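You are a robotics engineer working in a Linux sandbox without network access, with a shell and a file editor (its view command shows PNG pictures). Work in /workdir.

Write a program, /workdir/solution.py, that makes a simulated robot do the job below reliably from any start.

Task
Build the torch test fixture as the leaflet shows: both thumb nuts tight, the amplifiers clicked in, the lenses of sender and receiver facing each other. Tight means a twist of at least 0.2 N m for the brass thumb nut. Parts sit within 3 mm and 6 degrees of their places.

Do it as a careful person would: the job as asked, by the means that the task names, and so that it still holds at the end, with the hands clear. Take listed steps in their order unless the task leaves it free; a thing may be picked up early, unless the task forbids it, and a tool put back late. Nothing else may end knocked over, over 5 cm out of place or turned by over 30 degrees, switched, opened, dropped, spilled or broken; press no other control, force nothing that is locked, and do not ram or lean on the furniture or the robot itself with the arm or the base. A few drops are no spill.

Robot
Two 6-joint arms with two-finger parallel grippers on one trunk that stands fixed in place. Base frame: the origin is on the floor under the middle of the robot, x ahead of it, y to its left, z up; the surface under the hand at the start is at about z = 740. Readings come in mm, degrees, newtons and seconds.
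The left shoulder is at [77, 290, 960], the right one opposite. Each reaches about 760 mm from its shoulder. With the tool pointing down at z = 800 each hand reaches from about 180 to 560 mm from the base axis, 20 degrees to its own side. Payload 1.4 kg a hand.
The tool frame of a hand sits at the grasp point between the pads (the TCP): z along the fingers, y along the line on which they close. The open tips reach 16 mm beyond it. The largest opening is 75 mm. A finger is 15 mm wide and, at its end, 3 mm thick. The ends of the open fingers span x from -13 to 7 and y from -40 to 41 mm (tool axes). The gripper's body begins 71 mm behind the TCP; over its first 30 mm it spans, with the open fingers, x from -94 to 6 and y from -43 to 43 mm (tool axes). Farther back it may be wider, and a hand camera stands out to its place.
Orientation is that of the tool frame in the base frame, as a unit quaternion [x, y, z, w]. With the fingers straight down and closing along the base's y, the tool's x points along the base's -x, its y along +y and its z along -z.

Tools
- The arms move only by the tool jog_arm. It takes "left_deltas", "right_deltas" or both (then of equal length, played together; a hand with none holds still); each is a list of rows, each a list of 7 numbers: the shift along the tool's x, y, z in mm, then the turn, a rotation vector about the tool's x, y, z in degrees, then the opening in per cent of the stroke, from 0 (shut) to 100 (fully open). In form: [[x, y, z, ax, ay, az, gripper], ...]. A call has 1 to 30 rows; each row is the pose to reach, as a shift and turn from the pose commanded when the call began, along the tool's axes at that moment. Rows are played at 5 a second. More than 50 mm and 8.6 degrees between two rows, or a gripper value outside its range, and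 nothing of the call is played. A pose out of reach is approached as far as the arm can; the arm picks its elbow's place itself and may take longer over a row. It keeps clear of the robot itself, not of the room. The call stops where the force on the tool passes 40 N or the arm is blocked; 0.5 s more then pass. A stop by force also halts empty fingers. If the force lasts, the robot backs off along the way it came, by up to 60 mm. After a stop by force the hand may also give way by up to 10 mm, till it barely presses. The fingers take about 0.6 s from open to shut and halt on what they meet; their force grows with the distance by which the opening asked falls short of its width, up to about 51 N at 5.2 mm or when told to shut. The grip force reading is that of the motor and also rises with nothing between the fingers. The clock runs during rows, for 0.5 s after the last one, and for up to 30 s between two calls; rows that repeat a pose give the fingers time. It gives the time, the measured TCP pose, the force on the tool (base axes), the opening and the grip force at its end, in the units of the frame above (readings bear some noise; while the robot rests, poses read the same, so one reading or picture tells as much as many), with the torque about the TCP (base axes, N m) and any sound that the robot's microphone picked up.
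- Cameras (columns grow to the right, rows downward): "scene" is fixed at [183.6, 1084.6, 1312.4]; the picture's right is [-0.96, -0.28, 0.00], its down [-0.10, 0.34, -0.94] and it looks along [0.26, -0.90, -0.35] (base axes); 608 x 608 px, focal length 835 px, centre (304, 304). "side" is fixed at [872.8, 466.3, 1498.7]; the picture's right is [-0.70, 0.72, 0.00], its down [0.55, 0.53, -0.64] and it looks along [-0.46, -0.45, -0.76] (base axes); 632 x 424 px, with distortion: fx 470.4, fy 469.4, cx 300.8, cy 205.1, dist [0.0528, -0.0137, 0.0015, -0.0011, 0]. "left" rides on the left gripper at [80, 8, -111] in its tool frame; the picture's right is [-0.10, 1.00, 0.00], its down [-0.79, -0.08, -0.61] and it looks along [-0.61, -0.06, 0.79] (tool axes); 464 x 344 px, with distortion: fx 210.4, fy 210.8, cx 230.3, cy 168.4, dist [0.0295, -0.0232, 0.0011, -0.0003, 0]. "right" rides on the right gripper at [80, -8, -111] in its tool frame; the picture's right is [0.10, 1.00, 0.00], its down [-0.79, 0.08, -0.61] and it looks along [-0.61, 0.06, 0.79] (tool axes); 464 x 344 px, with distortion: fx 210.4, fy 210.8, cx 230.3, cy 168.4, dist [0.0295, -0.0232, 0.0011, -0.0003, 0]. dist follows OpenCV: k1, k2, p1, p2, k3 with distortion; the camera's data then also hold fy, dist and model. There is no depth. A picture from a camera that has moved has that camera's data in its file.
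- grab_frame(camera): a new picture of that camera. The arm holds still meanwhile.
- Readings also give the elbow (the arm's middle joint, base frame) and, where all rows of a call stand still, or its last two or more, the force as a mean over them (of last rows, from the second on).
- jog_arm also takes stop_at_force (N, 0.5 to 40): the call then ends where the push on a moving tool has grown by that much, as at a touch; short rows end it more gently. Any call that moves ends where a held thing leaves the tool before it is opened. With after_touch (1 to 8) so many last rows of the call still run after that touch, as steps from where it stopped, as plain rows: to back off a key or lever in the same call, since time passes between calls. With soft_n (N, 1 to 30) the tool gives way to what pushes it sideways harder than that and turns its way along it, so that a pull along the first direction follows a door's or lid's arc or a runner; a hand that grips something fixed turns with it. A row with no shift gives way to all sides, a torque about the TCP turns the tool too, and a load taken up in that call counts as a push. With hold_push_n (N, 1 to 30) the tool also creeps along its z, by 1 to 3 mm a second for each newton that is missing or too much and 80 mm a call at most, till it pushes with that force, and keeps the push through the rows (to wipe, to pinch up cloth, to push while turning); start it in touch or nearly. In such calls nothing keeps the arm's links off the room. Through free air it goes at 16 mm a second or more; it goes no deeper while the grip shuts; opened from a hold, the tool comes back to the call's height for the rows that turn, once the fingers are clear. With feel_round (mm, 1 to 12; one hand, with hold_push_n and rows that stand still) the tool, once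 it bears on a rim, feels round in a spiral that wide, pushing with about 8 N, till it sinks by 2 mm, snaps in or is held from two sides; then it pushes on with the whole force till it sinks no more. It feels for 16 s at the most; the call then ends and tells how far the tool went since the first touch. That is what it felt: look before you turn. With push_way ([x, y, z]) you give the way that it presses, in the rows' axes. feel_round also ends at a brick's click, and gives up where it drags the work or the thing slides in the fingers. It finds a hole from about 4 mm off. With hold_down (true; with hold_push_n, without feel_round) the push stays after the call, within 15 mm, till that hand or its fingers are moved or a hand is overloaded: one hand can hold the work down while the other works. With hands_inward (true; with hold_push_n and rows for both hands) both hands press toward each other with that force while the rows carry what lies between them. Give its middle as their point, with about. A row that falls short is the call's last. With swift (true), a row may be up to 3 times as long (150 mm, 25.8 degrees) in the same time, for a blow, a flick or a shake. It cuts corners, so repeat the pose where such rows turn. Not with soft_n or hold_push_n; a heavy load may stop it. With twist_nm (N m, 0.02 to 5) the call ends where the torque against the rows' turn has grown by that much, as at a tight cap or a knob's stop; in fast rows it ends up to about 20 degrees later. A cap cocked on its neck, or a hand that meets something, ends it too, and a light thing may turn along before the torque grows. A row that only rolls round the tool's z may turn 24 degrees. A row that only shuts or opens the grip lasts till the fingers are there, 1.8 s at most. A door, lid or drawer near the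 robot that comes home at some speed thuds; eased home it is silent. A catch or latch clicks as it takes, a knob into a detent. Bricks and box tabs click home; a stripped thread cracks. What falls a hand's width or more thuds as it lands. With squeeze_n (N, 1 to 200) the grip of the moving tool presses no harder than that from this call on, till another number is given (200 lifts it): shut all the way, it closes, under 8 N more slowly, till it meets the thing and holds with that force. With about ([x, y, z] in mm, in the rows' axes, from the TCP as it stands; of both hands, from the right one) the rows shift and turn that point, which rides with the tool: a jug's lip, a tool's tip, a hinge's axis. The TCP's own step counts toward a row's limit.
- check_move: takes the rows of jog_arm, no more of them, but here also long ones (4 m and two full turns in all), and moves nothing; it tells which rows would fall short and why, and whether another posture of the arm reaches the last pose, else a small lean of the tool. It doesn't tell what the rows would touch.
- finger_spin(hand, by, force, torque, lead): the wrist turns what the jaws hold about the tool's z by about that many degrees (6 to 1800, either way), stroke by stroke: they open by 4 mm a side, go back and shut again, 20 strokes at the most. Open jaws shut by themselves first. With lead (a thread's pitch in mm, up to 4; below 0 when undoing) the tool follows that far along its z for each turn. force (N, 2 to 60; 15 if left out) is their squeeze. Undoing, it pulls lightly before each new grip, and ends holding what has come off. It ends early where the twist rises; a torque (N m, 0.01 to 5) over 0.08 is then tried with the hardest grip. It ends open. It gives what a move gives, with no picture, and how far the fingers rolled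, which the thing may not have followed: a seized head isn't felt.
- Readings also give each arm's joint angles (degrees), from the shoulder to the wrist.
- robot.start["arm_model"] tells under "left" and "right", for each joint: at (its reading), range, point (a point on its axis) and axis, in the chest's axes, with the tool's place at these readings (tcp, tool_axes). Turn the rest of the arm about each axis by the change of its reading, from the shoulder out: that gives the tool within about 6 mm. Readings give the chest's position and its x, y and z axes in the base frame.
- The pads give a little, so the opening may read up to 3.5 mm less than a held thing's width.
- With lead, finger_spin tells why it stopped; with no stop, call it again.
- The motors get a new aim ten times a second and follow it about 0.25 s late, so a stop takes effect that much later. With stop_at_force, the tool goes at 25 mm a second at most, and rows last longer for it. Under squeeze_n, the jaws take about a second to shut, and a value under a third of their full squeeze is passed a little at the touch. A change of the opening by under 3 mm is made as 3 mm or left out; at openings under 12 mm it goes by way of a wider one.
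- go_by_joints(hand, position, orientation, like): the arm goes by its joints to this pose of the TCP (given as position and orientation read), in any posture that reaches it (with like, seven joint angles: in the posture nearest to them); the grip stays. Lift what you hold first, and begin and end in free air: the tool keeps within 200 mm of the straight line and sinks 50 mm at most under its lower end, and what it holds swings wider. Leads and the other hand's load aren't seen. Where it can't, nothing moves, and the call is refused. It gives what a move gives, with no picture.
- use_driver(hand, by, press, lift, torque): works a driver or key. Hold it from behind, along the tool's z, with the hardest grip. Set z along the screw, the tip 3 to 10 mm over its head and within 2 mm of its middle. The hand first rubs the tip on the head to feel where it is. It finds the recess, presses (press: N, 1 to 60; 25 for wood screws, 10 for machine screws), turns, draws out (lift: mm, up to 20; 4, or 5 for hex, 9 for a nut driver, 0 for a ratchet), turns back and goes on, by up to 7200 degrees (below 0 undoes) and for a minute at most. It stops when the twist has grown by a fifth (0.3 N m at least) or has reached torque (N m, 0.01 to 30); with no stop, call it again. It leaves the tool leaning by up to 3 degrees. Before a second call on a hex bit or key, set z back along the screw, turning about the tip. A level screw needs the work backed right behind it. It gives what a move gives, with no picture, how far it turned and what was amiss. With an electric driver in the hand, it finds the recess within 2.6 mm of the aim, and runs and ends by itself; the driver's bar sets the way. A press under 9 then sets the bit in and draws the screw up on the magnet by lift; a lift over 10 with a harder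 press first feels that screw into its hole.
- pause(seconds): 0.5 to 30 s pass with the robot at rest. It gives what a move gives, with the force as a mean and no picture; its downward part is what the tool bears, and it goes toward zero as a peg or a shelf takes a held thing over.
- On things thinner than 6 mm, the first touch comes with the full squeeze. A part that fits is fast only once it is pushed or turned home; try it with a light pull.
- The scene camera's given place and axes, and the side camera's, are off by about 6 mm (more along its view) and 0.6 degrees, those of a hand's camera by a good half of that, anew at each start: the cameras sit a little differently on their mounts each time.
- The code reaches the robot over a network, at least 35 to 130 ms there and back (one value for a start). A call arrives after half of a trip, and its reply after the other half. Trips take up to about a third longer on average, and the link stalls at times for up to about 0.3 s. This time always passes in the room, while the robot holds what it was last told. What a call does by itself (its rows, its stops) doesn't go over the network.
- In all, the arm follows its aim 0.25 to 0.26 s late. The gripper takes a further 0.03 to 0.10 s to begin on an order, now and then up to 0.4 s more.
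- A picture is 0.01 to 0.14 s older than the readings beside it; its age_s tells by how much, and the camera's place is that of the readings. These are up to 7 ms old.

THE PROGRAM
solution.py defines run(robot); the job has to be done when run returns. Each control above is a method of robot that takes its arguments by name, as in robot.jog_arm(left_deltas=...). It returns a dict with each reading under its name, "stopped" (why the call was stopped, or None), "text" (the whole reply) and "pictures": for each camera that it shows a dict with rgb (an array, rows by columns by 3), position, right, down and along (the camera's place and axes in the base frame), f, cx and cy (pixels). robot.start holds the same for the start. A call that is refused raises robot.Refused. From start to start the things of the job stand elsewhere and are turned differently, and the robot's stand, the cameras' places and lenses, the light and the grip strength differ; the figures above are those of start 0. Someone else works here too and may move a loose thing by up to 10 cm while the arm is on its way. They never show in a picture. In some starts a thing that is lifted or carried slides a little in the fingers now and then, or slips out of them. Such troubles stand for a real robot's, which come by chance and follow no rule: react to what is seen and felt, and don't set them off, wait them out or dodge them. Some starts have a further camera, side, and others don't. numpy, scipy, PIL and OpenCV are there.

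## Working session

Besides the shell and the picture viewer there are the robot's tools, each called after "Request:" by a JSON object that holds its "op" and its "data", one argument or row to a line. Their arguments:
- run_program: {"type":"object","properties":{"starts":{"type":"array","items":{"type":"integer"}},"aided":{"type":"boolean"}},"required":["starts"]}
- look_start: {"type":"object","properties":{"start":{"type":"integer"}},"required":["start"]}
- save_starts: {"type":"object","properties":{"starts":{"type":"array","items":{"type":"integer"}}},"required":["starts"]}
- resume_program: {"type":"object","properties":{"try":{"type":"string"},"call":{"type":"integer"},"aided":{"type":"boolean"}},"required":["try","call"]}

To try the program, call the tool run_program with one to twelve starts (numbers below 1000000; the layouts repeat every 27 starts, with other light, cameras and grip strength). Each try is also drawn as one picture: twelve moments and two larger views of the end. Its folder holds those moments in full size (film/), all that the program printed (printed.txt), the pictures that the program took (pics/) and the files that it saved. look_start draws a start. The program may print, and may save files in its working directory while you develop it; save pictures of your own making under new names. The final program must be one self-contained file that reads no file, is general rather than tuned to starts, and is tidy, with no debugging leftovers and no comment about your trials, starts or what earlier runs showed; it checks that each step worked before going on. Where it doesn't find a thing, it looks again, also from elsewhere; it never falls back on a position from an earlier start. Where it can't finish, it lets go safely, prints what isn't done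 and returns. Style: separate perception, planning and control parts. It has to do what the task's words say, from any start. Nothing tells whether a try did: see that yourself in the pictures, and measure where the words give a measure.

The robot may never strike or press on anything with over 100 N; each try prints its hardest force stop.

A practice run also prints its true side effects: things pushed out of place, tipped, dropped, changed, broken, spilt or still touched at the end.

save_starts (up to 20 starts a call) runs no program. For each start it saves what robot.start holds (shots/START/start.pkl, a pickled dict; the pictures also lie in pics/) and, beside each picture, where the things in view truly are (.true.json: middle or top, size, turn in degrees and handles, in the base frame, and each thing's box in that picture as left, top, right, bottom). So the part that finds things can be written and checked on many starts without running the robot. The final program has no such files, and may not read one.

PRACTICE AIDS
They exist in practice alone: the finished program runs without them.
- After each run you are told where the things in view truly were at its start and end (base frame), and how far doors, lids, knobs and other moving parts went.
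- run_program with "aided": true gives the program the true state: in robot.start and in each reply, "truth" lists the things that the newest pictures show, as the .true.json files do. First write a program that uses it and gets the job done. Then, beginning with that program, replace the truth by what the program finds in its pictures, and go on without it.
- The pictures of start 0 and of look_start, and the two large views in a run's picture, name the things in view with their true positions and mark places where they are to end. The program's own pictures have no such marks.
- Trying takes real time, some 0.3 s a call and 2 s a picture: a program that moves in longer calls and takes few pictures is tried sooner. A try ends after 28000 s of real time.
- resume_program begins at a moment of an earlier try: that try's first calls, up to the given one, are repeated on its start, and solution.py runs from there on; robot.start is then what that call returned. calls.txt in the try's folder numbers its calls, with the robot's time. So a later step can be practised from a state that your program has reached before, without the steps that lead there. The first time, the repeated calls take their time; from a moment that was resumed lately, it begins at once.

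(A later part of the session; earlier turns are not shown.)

```bash
cd /workdir && cat src/i_workplace.py src/k_job.py
```

```text
# ----------------------------------------------------------------------------
# Control: getting about over the bench and looking for things
# ----------------------------------------------------------------------------
PARKED, OVERLOOK = np.array([15.0, -35, 100, 80, 0, 0]), np.array([-35.0, 5, 95, 75, 0, -10])
SURVEY = ((-40, 60), (-190, 60), (-190, 200), (-120, 330), (40, 330), (110, 200), (110, 60), (-60, 200))
UNSEEN = box(0, 0, 700, 1100, TABLE_TOP, TALLEST_LOOSE, "room")
LEAFLET_ZONE = box(270, 0, 300, 600, TABLE_TOP, 1000, "room")


class Workplace:
    """The bench, the arms and the eyes together. One arm works at a time, while the other is folded away."""

    def __init__(self, robot):
        self.bench, self.arms = Bench(), [Arm(robot, hand) for hand in HANDS]
        self.arms[0].partner, self.arms[1].partner = self.arms[::-1]
        self.eyes, self.keep_out = Eyes(robot, self.bench, self.arms), [UNSEEN, LEAFLET_ZONE]

    def scene(self, arm):
        """All that an arm has to keep clear of."""
        folded = apply(arm.partner.calibration.stand, tool_at(self.parked(arm.partner))[:3, 3])
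        return union([self.bench.shape(arm.held), cylinder(*folded[:2], 220, folded[2] - 30, 1400, "room")] + self.keep_out)

    @staticmethod
    def parked(arm):
        return PARKED * (HANDS[arm.hand], 1, 1, 1, 1, 1)

    def is_parked(self, arm):
        return np.abs(arm.q - self.parked(arm)).max() < 8

    def park(self, arm):
        if not self.is_parked(arm):
            self.travel(arm, self.parked(arm))

    def travel(self, arm, posture, opening=None):
        self.park(arm.partner)
        corners = plan_way(arm, posture, self.scene(arm), opening)
        if corners is None:
            raise Trouble("there is no clear way")
        arm.glide(corners, 26 if arm.held else 34, opening)

    def withdraw(self, arm):
        """Lifts a hand clear of what is round it."""
        arm.glide([plan_hover(arm, arm.tool, self.scene(arm))], 10)

    def back_off(self):
        """Gets the hands clear after a move that was cut short."""
        for arm in self.arms:
            if not self.is_parked(arm):
                if arm.aim is None:
                    arm.take_aim(20)
                self.withdraw(arm)

    def face(self, point, distance, earlier=(), arms=None):
        """Brings a hand's camera to a new view of a point, and returns that arm; None if no view can be had."""
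        unseen = [UNSEEN] * any(part.lost and part.kind.radius > 30 for part in self.bench.parts)
        sights, plans = [unit(point - view.eye) for view in earlier if view.camera in HANDS], []
        for arm in arms or self.arms:
            cost, posture = plan_view(arm, point, distance, self.bench.shape(*self.bench.parts),
                                      union([self.scene(arm)] + unseen), sights)
            plans.append((cost + 0.7 * self.is_parked(arm), arm, posture))
        _, arm, posture = min(plans, key=lambda plan: plan[0])
        if posture is None:
            return None
        try:
            self.travel(arm, posture, FULL_OPENING)
        except Trouble:
            self.back_off()
            return None
        return arm

    def views_of(self, point, distance, count):
        """Views of a point from several sides, and those from the cameras of the room."""
        views = []
        for _ in range(count):
            arm = self.face(point, distance, views)
            views += [self.eyes.look(arm.hand)] if arm else []
        return views + [self.eyes.look(camera) for camera in self.eyes.fixed]

    def survey(self, arm, take, earlier=()):
        """Views of an arm's half of the bench."""
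        views = []
        for x, y in SURVEY:
            point = np.array([x, y * HANDS[arm.hand], MAT_TOP + 15])
            if self.face(point, 255, views[-2:] + sharpest(earlier, point, 2), [arm]):
                views.append(take(arm.hand))
        return views

    def find_fixture(self):
        """The fixture's pose in the base frame, as the cameras of the room show it, or else those of the hands."""
        for camera in self.eyes.room_cameras + list(HANDS):
            arm = self.eyes.arms.get(camera)
            if arm:
                arm.glide([OVERLOOK * (HANDS[camera], 1, 1, 1, 1, 1)])
            fixture = self.eyes.find_fixture(camera)
            if arm:
                arm.glide([self.parked(arm)])
            if fixture is not None:
                return fixture
        raise Trouble("the fixture's base is not in sight")

    def set_up(self):
        """Finds the fixture, learns the errors of arms and cameras, and takes stock of all on the bench."""
        for arm in self.arms:
            arm.glide([self.parked(arm)], 40, FULL_OPENING)
        fixture = self.find_fixture()
        for arm in self.arms:
            arm.calibration.first_stand = inverse(fixture) @ pose(foot(arm.hand))
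        self.bench.obstacles.append(ROBOT_STAND.at(inverse(fixture)))
        views = self.eyes.calibrate_room_cameras(fixture)
        for arm in self.arms:
            own = self.survey(arm, self.eyes.grab)
            if not self.eyes.calibrate(arm, own):
                own += self.survey(arm, self.eyes.grab, own)
                if not self.eyes.calibrate(arm, own):
                    raise Trouble(f"the {arm.hand} hand's camera does not make out the fixture")
            views += own
        self.bench.obstacles.append(find_leaflet(views))
        self.keep_out = []
        for part in self.bench.parts:
            sightings = Finder(views, self.bench.shape(), part.kind).search(BENCH_AREA)
            if sightings and sightings[0].belief > LEAST_BELIEF:
                part.accept(sightings[0])
        for part in self.bench.parts:
            if part.lost or part.belief < SURE_BELIEF and not self.confirm(part):
                self.find(part, views)

    def study(self, part, count):
        """Takes close views of a part from new sides, until it is sure how it lies; False if it is not there."""
        views, sighting = [], None
        for _ in range(count):
            arm = self.face(part.position, 150, views + sharpest(part.views, part.position, 1))
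            views += [self.eyes.look(arm.hand)] if arm else []
            sighting = self.eyes.sight(part, views)
            if sighting and sighting.belief > SURE_BELIEF and sighting.lead > CLEAR_LEAD:
                break
        if sighting and sighting.belief > LEAST_BELIEF:
            part.accept(sighting)
        return bool(sighting) and sighting.belief > LEAST_BELIEF

    def confirm(self, part):
        """Whether a closer look bears out a doubtful sighting."""
        if not self.study(part, 3) or part.belief < FAIR_BELIEF:
            part.lose()
        return not part.lost

    def find(self, part, views=()):
        """Looks for a lost part round where it was last, then all over the bench; False if it is nowhere."""
        def among(views, area):
            for sighting in Finder(views, self.bench.shape(), part.kind).search(area, 5)[:3]:
                if sighting.belief > LEAST_BELIEF - 0.1:
                    part.accept(sighting)
                    if self.confirm(part):
                        return True
            return False

        if views and among(views, BENCH_AREA):
            return True
        if part.pose is not None and not views:
            middle = np.r_[part.position[:2], MAT_TOP]
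            if among(self.views_of(middle, 260, 3), middle[:2] + np.array([[-135], [135]])):
                return True
        views = [view for arm in self.arms for view in self.survey(arm, self.eyes.look, views)]
        self.park(self.arms[1])
        return among(views + [self.eyes.look(camera) for camera in self.eyes.fixed], BENCH_AREA + [[-30], [30]])
# ----------------------------------------------------------------------------
# The job: the leaflet's steps in their order
# ----------------------------------------------------------------------------
ATTEMPTS = 12


class Job:
    def __init__(self, robot):
        self.place, self.seats = Workplace(robot), leaflet_steps()
        self.bench, self.arms, self.hands = self.place.bench, self.place.arms, Hands(self.place)

    def is_done(self, seat):
        part = self.bench.occupant(seat)
        return bool(part) and (part.fastened or seat.kind not in (NUT, AMPLIFIER))

    def choose(self, seat):
        """The loose part that is easiest to get to a seat."""
        def cost(part):
            pick = plan_pick(self.arms, self.bench, part, seat)
            in_the_way = np.linalg.norm((part.position - self.bench.goal(seat)[:3, 3])[:2]) < 25
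            return (pick.cost if pick else 50) - 100 * in_the_way

        loose = [part for part in self.bench.parts if part.kind is seat.kind and not part.seat]
        found = [part for part in loose if not part.lost or self.place.find(part)]
        if not found:
            raise Trouble(f"the {seat.kind.name} is nowhere to be seen")
        return found[0] if len(found) == 1 else min(found, key=cost)

    def work_on(self, seat):
        """Does the next thing that a seat needs."""
        part = self.bench.occupant(seat)
        if part and seat.kind is NUT:
            return self.hands.tighten(part)
        arm = next((arm for arm in self.arms if arm.held), None) or self.hands.pick(self.choose(seat), seat)
        self.hands.deliver(arm, seat)

    def recover(self):
        """Gets the hands clear after trouble, and notes a part that has left the hand."""
        for arm in self.arms:
            part = arm.held
            if part and arm.opening < 5:
                part.lose()
            if arm.grip == 0 and (not part or part.lost):
                arm.let_go(min(max(arm.opening + FINGER_ROOM, 30), FULL_OPENING))
        self.place.back_off()

    def check_host(self, seat):
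        """Makes sure that the post or holder which is to carry a part still stands in its place."""
        host = self.bench.occupant(seat.host)
        if host and host.kind is not PLATE and not any(arm.held for arm in self.arms):
            self.hands.check_seat(host, seat.host, [])

    def inspect(self):
        """Looks over the parts on top of the finished fixture; one that has left its place reopens its step."""
        hosts = [seat.host for seat in self.seats]
        views = [view for middle in ((0, 50, 800), (0, -100, 815))
                 for view in self.place.views_of(apply(self.bench.base, middle), 200, 1)]
        for seat in self.seats:
            if seat not in hosts and seat.kind not in (BUFFER, NUT):
                self.hands.check_seat(self.bench.occupant(seat), seat, views)

    def build(self):
        attempts, troubled = collections.Counter(), False
        while True:
            seat = next((seat for seat in self.seats if not self.is_done(seat)), None)
            attempts[seat] += 1
            if attempts[seat] > ATTEMPTS:
                raise Trouble(f"the {seat.kind.name} could not be fitted" if seat else "the last look does not succeed")
            try:
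                if troubled:
                    self.recover()
                if seat is None:
                    return self.inspect()
                if troubled:
                    self.check_host(seat)
                troubled = False
                self.work_on(seat)
            except Trouble as trouble:
                print("Trying again:", trouble)
                troubled = True

    def finish(self):
        """Leaves nothing in the hands and the hands clear."""
        self.recover()
        for arm in self.arms:
            if arm.held:
                self.hands.put_aside(arm)
        for arm in sorted(self.arms, key=self.place.is_parked):
            self.place.park(arm)


def run(robot):
    job = Job(robot)
    try:
        job.place.set_up()
        job.build()
    except Trouble as trouble:
        print("Stopping:", trouble)
    try:
        job.finish()
    except Trouble as trouble:
        print("Could not clear away:", trouble)
    missing = [seat.kind.name for seat in job.seats if not job.is_done(seat)]
    print("Not done: " + ", ".join(missing) if missing else "The fixture is built.")
```

```bash
cd /workdir && cat src/j_skills.py
```

```text
# ----------------------------------------------------------------------------
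# Control: picking, placing, fitting and fastening
# ----------------------------------------------------------------------------
PECKS = ([(0.0, 0.0)] * 2 + [1.7 * about(2, angle)[:2, 0] for angle in (0, 180, 90, 270)]
         + [3.0 * about(2, angle)[:2, 0] for angle in (45, 225, 135, 315)])
STAND_OFF, STRAY, SEAT_PLAY = 6.0, 7.0, 0.7
THREAD_LENGTH, THREAD_PITCH, NUT_TWIST = 6.0, 1.0, 0.27
RUNNING_SQUEEZE, SEATING_SQUEEZE = 22, 40


def is_near(kind, a, b, shift, angle):
    offset, turned = kind.offset(a, b)
    return np.linalg.norm(offset) < shift and turned < angle


def pinched(tool, planned, place):
    """How a part sits in the hand once the pads have centred and squared it; planned is the tool pose aimed at."""
    aimed, in_hand = inverse(tool) @ planned @ pose(PAD_CENTRE), inverse(tool) @ place
    return pose(aimed[:3, 3] * (1, 0, 1), swing(aimed[:3, 1], EY)) @ pose(-aimed[:3, 3]) @ in_hand


class Hands:
    """The things that a hand does to a part. Each checks its outcome and raises Trouble if that is amiss."""

    def __init__(self, workplace):
        self.place, self.bench, self.eyes, self.arms = workplace, workplace.bench, workplace.eyes, workplace.arms

    def hover_over(self, part, seat):
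        """Brings a hand over a part, ready for the grasp that suits the part as it is seen from there."""
        for _ in range(4):
            if part.lead < CLEAR_LEAD:
                self.place.study(part, 3)
            pick, planned = plan_pick(self.arms, self.bench, part, seat), part.pose
            if pick is None:
                raise Trouble(f"no hand can get hold of the {part.kind.name}")
            arm, opening = pick.arm, min(pick.width + FINGER_ROOM, FULL_OPENING)
            self.place.travel(arm, plan_hover(arm, pick.tool, self.place.scene(arm), opening), opening)
            views = self.eyes.look_round(arm)
            sighting = self.eyes.sight(part, [views[0].taken_as_exact()] + views[1:])
            if sighting and sighting.belief > FAIR_BELIEF:
                part.accept(sighting)
                part.lead = max(part.lead, CLEAR_LEAD * (len(part.views) > 5))
                if is_near(part.kind, planned, part.pose, 5, 9):
                    tools = part.pose @ part.kind.symmetries @ inverse(planned) @ pick.tool
                    return replace(pick, tool=min(tools, key=lambda t: np.linalg.norm(twist_between(t, pick.tool))))
            elif not self.place.confirm(part):
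                raise Trouble(f"the {part.kind.name} is not where it was")
        raise Trouble(f"the {part.kind.name} looks different each time")

    @staticmethod
    def close_in(arm, tool):
        """Takes the open fingers from above a tool pose down to it."""
        out = way_out(tool)
        height = (arm.tool[2, 3] - tool[2, 3]) / out[2]
        if height > 36:
            arm.reach(shifted(tool, 28 * out), PAD_CENTRE, 12)
        arm.trim(shifted(tool, (arm.tool[2, 3] - tool[2, 3]) / out[2] * out), PAD_CENTRE, tolerance=2.0, tries=2)
        for _ in range(3):
            arm.reach(tool, PAD_CENTRE)
            error = arm.error(tool, PAD_CENTRE)[:3] @ tool[:3, :3]
            if np.all(np.abs(error) < (2.0, 3.0, 1.8)):
                break
        arm.relax()
        if np.any(np.abs(error) > (5, 6.5, 5)):
            arm.mishaps.append(arm.posture_for(tool))
            raise Trouble("the fingers do not get down to the part")

    def pick(self, part, seat):
        """Takes up a part, and returns the arm that holds it."""
        pick = self.hover_over(part, seat)
        arm = pick.arm
        self.close_in(arm, pick.tool)
        tool = arm.tool
        arm.set_grip(0)
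        part.views, part.seat, part.fastened = [], None, False
        if not pick.width - 4 < arm.opening < pick.width + 2.5:
            part.lead = 0
            arm.mishaps.append(arm.q)
            raise Trouble(f"the fingers did not close on the {part.kind.name} as they should")
        arm.held, arm.in_hand, arm.load = part, pinched(tool, pick.tool, part.pose), part.kind.weight
        self.place.withdraw(arm)
        self.check_hold(arm, [self.eyes.look(arm.hand)])
        return arm

    def check_hold(self, arm, views):
        if arm.opening < 5:
            raise Trouble(f"the {arm.held.kind.name} has slipped out of the hand")
        in_hand = self.eyes.sight_held(arm, views)
        if in_hand is not None:
            arm.in_hand, arm.held.pose = in_hand, arm.tool @ in_hand

    def carry(self, arm, home, height):
        """Takes the held part to above a pose and looks; False if it has shifted so far that it needs a new plan."""
        in_hand, base = arm.in_hand, self.bench.base
        tool = shifted(home, height * EZ) @ inverse(in_hand)
        self.place.travel(arm, plan_hover(arm, tool, self.place.scene(arm), least=12))
        self.check_hold(arm, self.eyes.look_round(arm))
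        return is_near(arm.held.kind, in_hand, arm.in_hand, 4, 6) and is_near(PLATE, base, self.bench.base, 4, 2)

    def deliver(self, arm, seat):
        """Takes the held part to its seat, or to a rest on the mat from which it can be taken up better."""
        for _ in range(4):
            plan, goal = plan_place(self.arms, self.bench, arm, seat), self.bench.goal(seat)
            if plan is None:
                break
            home, is_seat = plan
            if self.carry(arm, home, seat.travel if is_seat else 0):
                return self.fit(arm, seat, inverse(goal) @ home) if is_seat else self.set_down(arm, home)
        self.put_aside(arm)

    def put_aside(self, arm):
        home = plan_rest(self.bench, arm)
        if home is None:
            raise Trouble(f"there is no room to put the {arm.held.kind.name} down")
        self.carry(arm, home, 0)
        self.set_down(arm, home)

    def set_down(self, arm, home):
        part, point = arm.held, arm.in_hand[:3, 3]
        tool = home @ inverse(arm.in_hand)
        arm.reach(shifted(tool, 5 * EZ), point)
        for _ in range(3):
            arm.rise(arm.error(tool, point)[2] - 1.5, point, 2)
            if arm.error(tool, point)[2] > -0.8:
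                break
        self.release(arm, pose(np.r_[part.position[:2], home[2, 3]], home[:3, :3]))
        sighting = self.eyes.sight(part, self.eyes.look_round(arm))
        if sighting and sighting.belief > FAIR_BELIEF:
            part.accept(sighting)
        elif not self.place.confirm(part):
            raise Trouble(f"the {part.kind.name} did not stay where it was put down")

    def release(self, arm, place):
        """Opens the fingers as far as there is room, leaving the part at a pose, and withdraws."""
        part, openings = arm.held, np.minimum(arm.opening + np.array([14.0, 11, 8.5, 6.5]), FULL_OPENING)
        gaps = ball_gaps(arm.hand, np.array([arm.tool] * 4), openings, self.bench.shape(part))[:, FINGERS].min(1)
        arm.let_go(openings[np.argmax(gaps > min(gaps.max() - 0.5, 1.5))])
        part.pose = place
        self.place.withdraw(arm)

    def fit(self, arm, seat, symmetry):
        """Works the held part into its seat, lets go, and checks that it sits there."""
        part = arm.held
        for count, offset in enumerate(PECKS):
            if count and count % 2 == 0:
                self.place.withdraw(arm)
                self.check_hold(arm, self.eyes.look_round(arm))
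            home = self.bench.goal(seat) @ symmetry
            mouth = apply(arm.in_hand @ inverse(home), home[:3, 3] + part.kind.bottom * EZ)
            entry = shifted(home @ inverse(arm.in_hand), (*offset, seat.travel))
            if self.peck(arm, entry, mouth) and self.sink(arm, seat, entry, mouth):
                self.release(arm, shifted(home, THREAD_LENGTH * (part.kind is NUT) * EZ))
                return self.check_seat(part, seat, self.eyes.look_round(arm))
            arm.relax()
            arm.glide(arm.line((arm.error(entry, mouth)[2] + 5) * EZ, mouth, 99)[-1:], 6)
        part.lead = 0
        arm.mishaps.append(arm.q)
        self.place.withdraw(arm)
        self.put_aside(arm)
        raise Trouble(f"the {part.kind.name} does not go in")

    @staticmethod
    def peck(arm, entry, mouth):
        """Sets a part's mouth on its seat's and rubs it round there; whether it has sunk in."""
        slope = arm.calibration.jacobian(arm.q, apply(entry, mouth))[:3, 1]
        slope /= slope[2]
        above = shifted(entry, (STAND_OFF + tilt_of(entry) / 9 + arm.load) * slope)
        for _ in range(3):
            arm.reach(above, mouth, 6)
            error = arm.error(above, mouth)
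            if abs(error[2]) < 2.2 and np.linalg.norm(error[:2]) < 5:
                break
        arm.trim(shifted(entry, -arm.error(entry, mouth)[2] * slope), mouth, span=75 * (arm.held.kind is PLATE))
        error = arm.error(entry, mouth)
        if np.linalg.norm((error[:3] - error[2] * slope)) > 2.5:
            return False
        arm.rise(error[2] - 2, mouth, 2)
        arm.work_down(np.tile(arm.q, (12, 1)), 2.5, mouth, np.linspace(1.5, 3.5, 12))
        error = arm.error(entry, mouth)
        return error[2] > 2.2 and np.linalg.norm(error[:2]) < STRAY

    @staticmethod
    def sink(arm, seat, entry, mouth):
        """Eases a part that has entered its seat down to the bottom; whether it has got far enough to be let go."""
        travel = seat.travel - THREAD_LENGTH * (seat.kind is NUT)
        for force in (3, 4, 6, 8):
            depth = arm.error(entry, mouth)[2]
            way = arm.line(-max(travel - depth, 0.5) * EZ, mouth, 2.5)
            arm.work_down(np.r_[way, np.tile(way[-1], (5, 1))], force, mouth, 1.8)
            gained, depth = arm.error(entry, mouth)[2] - depth, arm.error(entry, mouth)[2]
            if depth > travel - 1.5 or gained < 0.5 and force > 3:
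                break
        if depth < min(travel - 2.5, max(0.5 * travel, 6)) or np.linalg.norm(arm.error(entry, mouth)[:2]) > STRAY:
            return False
        return Hands.click_in(arm, mouth) if seat.kind is AMPLIFIER else True

    @staticmethod
    def click_in(arm, mouth):
        """Lets an amplifier find its feet in its slot, grips it anew and presses until it is heard to click."""
        arm.relax()
        arm.heard = ""
        arm.set_grip(arm.opening + 8)
        arm.set_grip(0)
        for force in (9, 13, 17, 21, 25):
            arm.work_down(np.tile(arm.q, (6, 1)), force, mouth, 1.0)
            arm.held.fastened = "snap" in arm.heard or "click" in arm.heard
            if arm.held.fastened:
                break
        return arm.held.fastened

    def check_seat(self, part, seat, views):
        """Gives a part its seat if it is seen there, from a second side if need be."""
        def is_seated():
            shift, angle = part.kind.offset(self.bench.goal(seat), part.pose)
            height = THREAD_LENGTH * (part.kind is NUT and not part.fastened)
            return np.linalg.norm(shift[:2]) < 3.5 and -3.5 < shift[2] < height + 2.8 and angle < 5.5

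        part.seat, part.views, expected = seat, [], part.pose
        sighting = self.eyes.sight(part, views)
        if sighting and sighting.belief > LEAST_BELIEF:
            part.accept(sighting)
        if not (sighting and sighting.belief > LEAST_BELIEF and is_seated()):
            part.pose = expected
            if not self.place.study(part, 3):
                part.lose()
            if part.lost or not is_seated():
                part.seat, part.fastened = None, False
                raise Trouble(f"the {part.kind.name} does not sit in its place")
        goal = self.bench.goal(seat)[:3, 3]
        play = np.clip(0.6 * (part.position - goal)[:2], -SEAT_PLAY, SEAT_PLAY)
        part.pose, part.views = pose(np.r_[goal[:2] + play, expected[2, 3]], expected[:3, :3]), []

    def tighten(self, nut):
        """Runs a nut down its stud in strokes, until it twice in a row resists with the twist asked for."""
        seat, turned, stalled = nut.seat, 0.0, False
        while not nut.fastened:
            if turned > 360 * (THREAD_LENGTH / THREAD_PITCH + 4):
                raise Trouble("the thumb nut does not come tight")
            stroke, position = plan_stroke(self.arms, self.bench, nut), nut.position
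            if stroke is None:
                raise Trouble("no hand can turn the thumb nut")
            arm, grasp, sweep = stroke
            opening, angle = NUT.widths[0] + FINGER_ROOM, 0.0
            self.place.travel(arm, plan_hover(arm, shifted(grasp, position), self.place.scene(arm), opening), opening)
            self.eyes.look_round(arm)
            self.close_in(arm, shifted(grasp, nut.position))
            for count in range(int(np.ceil(1250 / sweep))):
                if count:
                    self.swing_back(arm, shifted(grasp, nut.position), nut.position, angle)
                angle, stalls = self.stroke(arm, nut, sweep, stalled)
                nut.fastened, turned, stalled = stalled and stalls, turned + angle, stalls
                if nut.fastened:
                    break
            self.place.withdraw(arm)
            self.check_seat(nut, seat, self.eyes.look_round(arm))

    def stroke(self, arm, nut, sweep, is_last):
        """Grips a nut and turns it, a last time slowly and with all grip; the angle, and whether the nut stopped it."""
        opening, thread_left = arm.grip, nut.position[2] - self.bench.goal(nut.seat)[2, 3]
        is_running = not is_last and thread_left > THREAD_PITCH * (0.6 + sweep / 360)
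        sweep, pace = (min(sweep, 50), 3) if is_last else (sweep, 7)
        arm.set_grip(0, FULL_SQUEEZE if is_last else RUNNING_SQUEEZE if is_running else SEATING_SQUEEZE)
        if not NUT.widths[0] - 4 < arm.opening < NUT.widths[0] + 2.5:
            raise Trouble("the fingers did not close on the thumb nut as they should")
        start, stalls = arm.tool, False
        try:
            arm.follow(arm.circle(start, nut.position, -sweep * easing(sweep / pace)),
                       extra=arm.bearing(arm.q, 0.8, PAD_CENTRE), **({} if is_running else {"twist_nm": NUT_TWIST}))
        except Stopped as stop:
            stalls = not is_running and ("torque" in str(stop) or "left the tool" in str(stop))
            if not stalls:
                raise
        angle = (30 - twist_between(start, arm.tool)[5]) % 360 - 30
        nut.pose = shifted(nut.pose, -min(THREAD_PITCH * angle / 360, thread_left) * EZ)
        arm.let_go(opening)
        return angle, stalls

    @staticmethod
    def swing_back(arm, tool, centre, angle):
        """Takes the open fingers back round a nut, by an angle, to the tool pose at which a stroke begins."""
        arm.follow(arm.circle(tool, centre, angle * (easing(abs(angle) / 7.5) - 1)))
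        for _ in range(2):
            if np.any(np.abs(arm.error(tool, PAD_CENTRE)[:3] @ tool[:3, :3]) > (2.5, 3.0, 2.5)):
                arm.reach(tool, PAD_CENTRE)
```

```bash
cd /workdir && cat src/e_find.py
```

```text
# ----------------------------------------------------------------------------
# Perception: finding the parts and the leaflet
# ----------------------------------------------------------------------------
TINTS = dict(red=(7, 9, 0.42), orange=(21, 11, 0.38), brass=(42, 12, 0.33), yellow=(58, 14, 0.2),
             green=(114, 32, 0.14), blue=(222, 18, 0.22))  # hue, its spread, least saturation
PALLORS = dict(glass=(45, 0.06), steel=(91, 0.06), white=(121, 0.25))  # window in pixels, least brightness over the mat
FLOORS = [MATERIAL[name] for name in ("table", "mat", "base", "cradle", "room")]
CLEAR_LEAD, SURE_BELIEF, FAIR_BELIEF, LEAST_BELIEF = 10.0, 1.02, 0.82, 0.62
BENCH_AREA = np.array([(-250.0, -420.0), (230.0, 410.0)])


def ramp(values, zero, one):
    return np.clip((values - zero) / (one - zero), -1, 1)


def backdrop_of(view, scene):
    """The material that the known things put at each pixel."""
    pixels = np.mgrid[0:view.height:2, 0:view.width:2][::-1] + 0.5
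    index = scene.cast(view.eye, view.rays(pixels.reshape(2, -1).T))[1].reshape(pixels.shape[1:])
    return np.kron(np.where(index < 0, MATERIAL["room"], scene.material[index]), np.ones((2, 2), int))[
           :view.height, :view.width]


def excess(values, mask, window, unit_size):
    """By how much values exceed their median nearby, within a mask."""
    if not mask.any():
        return values * 0
    level = (values - np.median(values[mask])) / unit_size + 128
    return (level - cv2.medianBlur(np.where(mask, np.clip(level, 0, 255), 128).astype(np.uint8), window)) * unit_size


def likeness(view, backdrop, material):
    """How much each pixel looks like a material, from -1 to 1; 0 where the view cannot tell."""
    image = view.image(0.78) + 1
    hue, saturation, value = cv2.split(cv2.cvtColor(image, cv2.COLOR_RGB2HSV))
    if material in TINTS:
        middle, spread, least = TINTS[material]
        like = np.minimum(ramp(np.abs((hue - middle + 180) % 360 - 180), spread, 0.6 * spread),
                          ramp(saturation, least, 1.25 * least))
    elif material == "plate":
        like = ramp(value, 90, 75)
    else:
        mat, table = (cv2.erode(np.uint8(backdrop == MATERIAL[name]) * view.free, np.ones((3, 3))) > 0
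                      for name in ("mat", "table"))
        blueness = cv2.GaussianBlur(np.log(image[..., 2] / image[..., 0]), (0, 0), 1.0)
        window, least = PALLORS[material]
        like = (mat * ramp(excess(np.log(value), mat, window, 0.005), least, least + 0.08)
                + table * ramp(excess(blueness, table, 121, 0.002), 0.022, 0.045)) * (saturation < 0.25) * (value > 90)
        like = np.maximum(like, -0.3) if material == "steel" else like
    alike = [MATERIAL[name] for name in (material, "paper") + ("cloth",) * (material in ("red", "blue"))]
    mute = np.isin(backdrop, alike) | (like < 0) & ~np.isin(backdrop, FLOORS) | (view.free == 0)
    return np.where(mute, 0, like).astype(np.float32)


def sharpest(views, point, count):
    """The views that show a point largest."""
    showing = [view for view in views if view.shows(view.project(point), 6) and view.depth(point) > 40]
    return sorted(showing, key=lambda view: np.linalg.norm(point - view.eye) / view.focal[0])[:count]


def ground_near(scene, centre, reach):
    """A function that gives the height of the known things under points within reach of a centre."""
    firm = scene[~np.isin(scene.material, [MATERIAL[name] for name in ("room", "paper", "cloth")])]
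    steps = np.arange(-reach, reach + 2, 2.0)
    rays = unit(np.stack(np.meshgrid(steps, steps, [-1e5], indexing="ij"), -1).reshape(-1, 3))
    heights = TABLE_TOP + np.maximum(1e5 + firm.cast(np.r_[centre[:2], TABLE_TOP + 1e5], rays)[0] * rays[:, 2], 0)

    def height(points):
        cells = np.clip(np.round((points[..., :2] - centre[:2] + reach) / 2), 0, len(steps) - 1).astype(int)
        return heights[cells[..., 0] * len(steps) + cells[..., 1]]
    return height


def dropped(kind, poses, height):
    """The poses raised or lowered until the part touches what is under it."""
    points = apply(poses, kind.shape.skin(5) * 0.97)
    rise = np.max(height(points) - points[..., 2], -1) + 0.03 * np.max(poses[:, None, 2, 3] - points[..., 2], -1)
    return shifted(poses, np.outer(rise, EZ))


def label_contrast(views, place):
    """How much better an amplifier's two lines of print match the hands' views as it stands than upside down."""
    grid = np.mgrid[7:8, -18:18.1:1, -10:10.1:1][:, 0].transpose(1, 2, 0)
    ink = sum((np.abs(grid[..., 1]) < half) & (np.abs(grid[..., 2] - z) < 2.3) for half, z in ((15.5, 6), (9, -1.8)))
    pattern = ink - ink[:, ::-1] - (ink - ink[:, ::-1]).mean(0)
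    total = 0.0
    for view in views:
        facing = unit(apply(inverse(place), view.eye))[0]
        pixels = view.project(apply(place, grid * (np.sign(facing), 1, 1)))
        if view.camera in HANDS and abs(facing) > 0.35 and view.shows(pixels).all():
            brightness = np.log(view.sample(pixels, view.light).mean(2) + 1e-3) / 2.2
            total -= np.clip(np.sum(pattern * brightness) / np.sum(pattern ** 2), -0.1, 0.1)
    return total


def righted(kind, place):
    """The level pose nearest to a given one."""
    axis, steepest = place[:3, 2], place[:3, np.argmax(np.abs(place[2, :3]))]
    lying = kind.is_round and abs(axis[2]) < 0.7
    righting = swing(axis, axis * (1, 1, 0)) if lying else swing(steepest * np.sign(steepest[2]), EZ)
    return pose(place[:3, 3], righting @ place[:3, :3])


def levelled(kind, place, scene):
    """The pose near a given one in which a part rests level on flat ground; None if there is none."""
    level = righted(kind, place)
    ground = ground_near(scene, place[:3, 3], kind.radius + 4)(apply(level, np.r_[[np.zeros(3)], 0.85 * kind.skin]))
    rise, lean = ground.max() - kind.shape.at(level).lowest(), np.linalg.norm(twist_between(place, level))
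    return shifted(level, rise * EZ) if ground[0] > ground.max() - 0.5 and abs(rise) < 8 and lean < 12 else None


def resting_fit(kind, views, place, others, seated=False):
    """A fit near a pose: level on the ground or in a seat, unless the views clearly show the part leaning."""
    free = align(views, kind.shape, place, doubt_of(2, 5), others, (4, 2.5, 1.5))
    level = righted(kind, place) if seated else levelled(kind, place, others)
    if level is None:
        return free
    doubt = doubt_of((1, 1, 2.5) if seated else (2, 2, 0.1), (0.1, 0.1, 5))
    flat = align(views, kind.shape, level, doubt, others, (4, 2.5, 1.5))
    return flat if flat.merit > free.merit - 0.12 * free.seen - 3 else free


def best_look_alike(kind, views, place, others, favour=0.0, seated=False):
    """The best fit among a favoured pose and those that are easily mistaken for it, and its lead over the next."""
    rivals = place @ kind.look_alikes
    if len(rivals) > 3:
        rivals = sorted(rivals, key=lambda p: -align(views, kind.shape, p, doubt_of(0.5, 1), others, [1.5]).merit)[:3]
    fits = [resting_fit(kind, views, p, others, seated) for p in [place, *rivals]]
    has_label = kind is AMPLIFIER and not seated
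    merits = [fit.merit + (200 * label_contrast(views, fit.pose) if has_label else 0) for fit in fits]
    merits[0] += favour
    return fits[np.argmax(merits)], np.diff(np.sort(merits + [-np.inf]))[-1]


@dataclass
class Sighting:
    """A fit, the views it rests on, how convincing it is, and its lead over poses that look alike."""
    fit: Fit
    views: list
    belief: float
    lead: float


class Finder:
    """Searches views for a kind of part among the things that are known."""

    def __init__(self, views, scene, kind):
        self.views, self.scene, self.kind = views, scene, kind
        self.materials = [kind.colour] + ["steel"] * (kind is GAUGE)
        self.maps = {}
        for view in views:
            backdrop = backdrop_of(view, scene)
            self.maps.update({(view, name): likeness(view, backdrop, name) for name in self.materials})

    def support(self, views, material, points):
        """How well the views agree that there is a material at each point."""
        votes = np.array([view.sample(pixels, self.maps[view, material]) * view.shows(pixels) * (view.depth(points) > 40)
                          for view, pixels in ((view, view.project(points)) for view in views)])
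        return votes.sum(0) / (np.abs(votes).sum(0) + 0.7)

    def proposals(self, area, count):
        """The likeliest places in an area, from patches of the part's colour that stand out from their surroundings."""
        levels = [749.0, 757.0, 768.0, 782.0, 800.0] + [830.0] * (self.kind is GAUGE)
        grid = np.stack(np.meshgrid(np.arange(*area[:, 0], 4.0), np.arange(*area[:, 1], 4.0), levels, indexing="ij"), -1)
        support = self.support(self.views, self.kind.colour, grid)
        size = np.median(self.kind.shape.half[self.kind.shape.material == MATERIAL[self.kind.colour]][0]) / 4
        merit = cv2.GaussianBlur(support, (0, 0), 0.45 * size)
        merit -= 0.6 * cv2.morphologyEx(merit + 1, cv2.MORPH_OPEN, np.ones((int(4 * size) + 7,) * 2))
        points = []
        while len(points) < count and merit.max() > -0.25:
            points.append(grid[np.unravel_index(np.argmax(merit), merit.shape)])
            merit[np.linalg.norm((grid - points[-1])[..., :2], axis=-1) < 0.6 * self.kind.radius + 8] = -np.inf
        return points

    def colour_score(self, views, poses):
        """How well each pose puts the part's surface on its colour, and the air round it off that colour."""
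        scores = []
        for material in self.materials:
            solids = self.kind.shape[self.kind.shape.material == MATERIAL[material]]
            inside, outside = (self.support(views, material, apply(poses, solids.grown(by).skin())) for by in (-1.5, 5))
            scores.append(inside.mean(1) - 0.3 * np.maximum(outside, 0).mean(1))
        return np.average(scores, 0, [1, 0.5][:len(scores)])

    def belief(self, views, fit):
        """How convincing a fit is by its colours and edges; 1 is good, and the pale parts are allowed for."""
        return self.colour_score(views, fit.pose[None])[0] + fit.share + 0.25 * (self.kind in (POST, GAUGE))

    def rough_poses(self, views, point):
        """For each way that the part can rest, the pose near a point that best matches the colours."""
        kind, random = self.kind, np.random.default_rng(0)
        height = ground_near(self.scene, point, 1.6 * kind.radius + 16)
        found = []
        for rest in kind.rests[:1] if len(kind.look_alikes) > 3 else kind.rests:
            best = np.zeros((1, 5))
            for count, scatter in ((420, (*[2 + 0.2 * kind.radius] * 2, 9, 9, 200)), (200, (2.5, 2.5, 6, 6, 10)),
                                   (200, (1.3, 1.3, 4, 4, 5))):
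                draws = best[np.arange(count) % len(best)] + scatter * random.normal(size=(count, 5))
                draws[::2, 2:4] = 0
                rotations = turn(draws[:, 2:] * (1, 1, 0)) @ about(2, draws[:, 4]) @ rest
                poses = dropped(kind, pose(point + draws[:, :3] * (1, 1, 0) - rotations @ kind.patch, rotations), height)
                scores = self.colour_score(views, poses) - 0.00017 * kind.radius * np.linalg.norm(draws[:, 2:4], axis=1)
                best = draws[np.argsort(-scores)[:10]]
            found.append((scores.max(), poses[np.argmax(scores)]))
        top = max(score for score, _ in found)
        return [place for score, place in found if score > max(top - 0.25, 0)]

    def examine(self, point):
        """The best sighting of the part near a point; None if there is nothing like it."""
        views = sharpest(self.views, point, 6)
        fits = [align(views, self.kind.shape, place, doubt_of(3, 120 / self.kind.radius), self.scene, (6, 4, 2.5, 1.5))
                for place in (self.rough_poses(views, point) if views else [])]
        return self.examine_pose(views, max(fits, key=lambda fit: fit.merit).pose) if fits else None

    def examine_pose(self, views, place):
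        fit, lead = best_look_alike(self.kind, views, place, self.scene)
        return Sighting(fit, views, self.belief(views, fit), lead)

    def search(self, area, count=4):
        """Sightings of the part in an area, the most convincing first."""
        sightings = []
        if self.kind is PLATE:
            sightings.append(self.examine_pose(sharpest(self.views, PLATE_ON_CRADLES[:3, 3], 6), PLATE_ON_CRADLES))
        for point in [] if sightings and sightings[0].fit.share > 0.5 else self.proposals(area, count):
            sightings += filter(None, [self.examine(point)])
            if sightings and sightings[-1].belief > 1.3:
                break
        return sorted(sightings, key=lambda sighting: -sighting.belief)


def leaflet_pose(x, yaw):
    return pose((x, 0, TABLE_TOP), about(2, yaw) @ about(1, LEAFLET_LEAN))


def find_leaflet(views):
    """The leaflet behind the mat, as the leaning plane on which the views show the same print."""
    def agreement(place, step):
        across = np.arange(-400, 401, step)
        grid = apply(place, np.stack(np.meshgrid([0], across, np.arange(15, 200, step)), -1).reshape(-1, 3))
        details = []
        for view, grey in zip(views, greys):
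            pixels = view.project(grid).reshape(len(across), -1, 2)
            facing = unit(view.eye - grid) @ place[:3, 0] < -0.3
            shown = np.uint8(view.shows(pixels) & (facing & (view.depth(grid) > 60)).reshape(len(across), -1))
            patch = view.sample(pixels, grey)
            detail = np.clip(cv2.GaussianBlur(patch, (0, 0), 0.8) - cv2.GaussianBlur(patch, (0, 0), 2.5), -0.08, 0.08)
            details.append(detail * cv2.erode(shown, np.ones((5, 5))))
        columns = np.sum(np.sum(details, 0) ** 2 - np.sum(np.square(details), 0), 1) * step ** 2
        return across, columns

    greys = [np.log(view.image(1.3).mean(2) + 5) for view in views]
    best = np.array([180.0, 0.0])
    for step, xs, yaws in ((8.0, range(-80, 81, 8), range(-20, 21, 4)), (4.0, range(-9, 10, 3), range(-3, 4))):
        best = max(best + list(itertools.product(xs, yaws)), key=lambda c: agreement(leaflet_pose(*c), step)[1].sum())
    across, columns = agreement(leaflet_pose(*best), 4.0)
    printed = np.convolve(np.minimum(columns, 0.3 * np.percentile(columns, 85)), np.ones(int(LEAFLET_WIDTH / 4) - 10), "same")
    middle = np.mean(across[printed > 0.97 * printed.max()])
    return box(4, middle, 12, LEAFLET_WIDTH + 20, 0, LEAFLET_HEIGHT, "paper").at(leaflet_pose(*best))
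```

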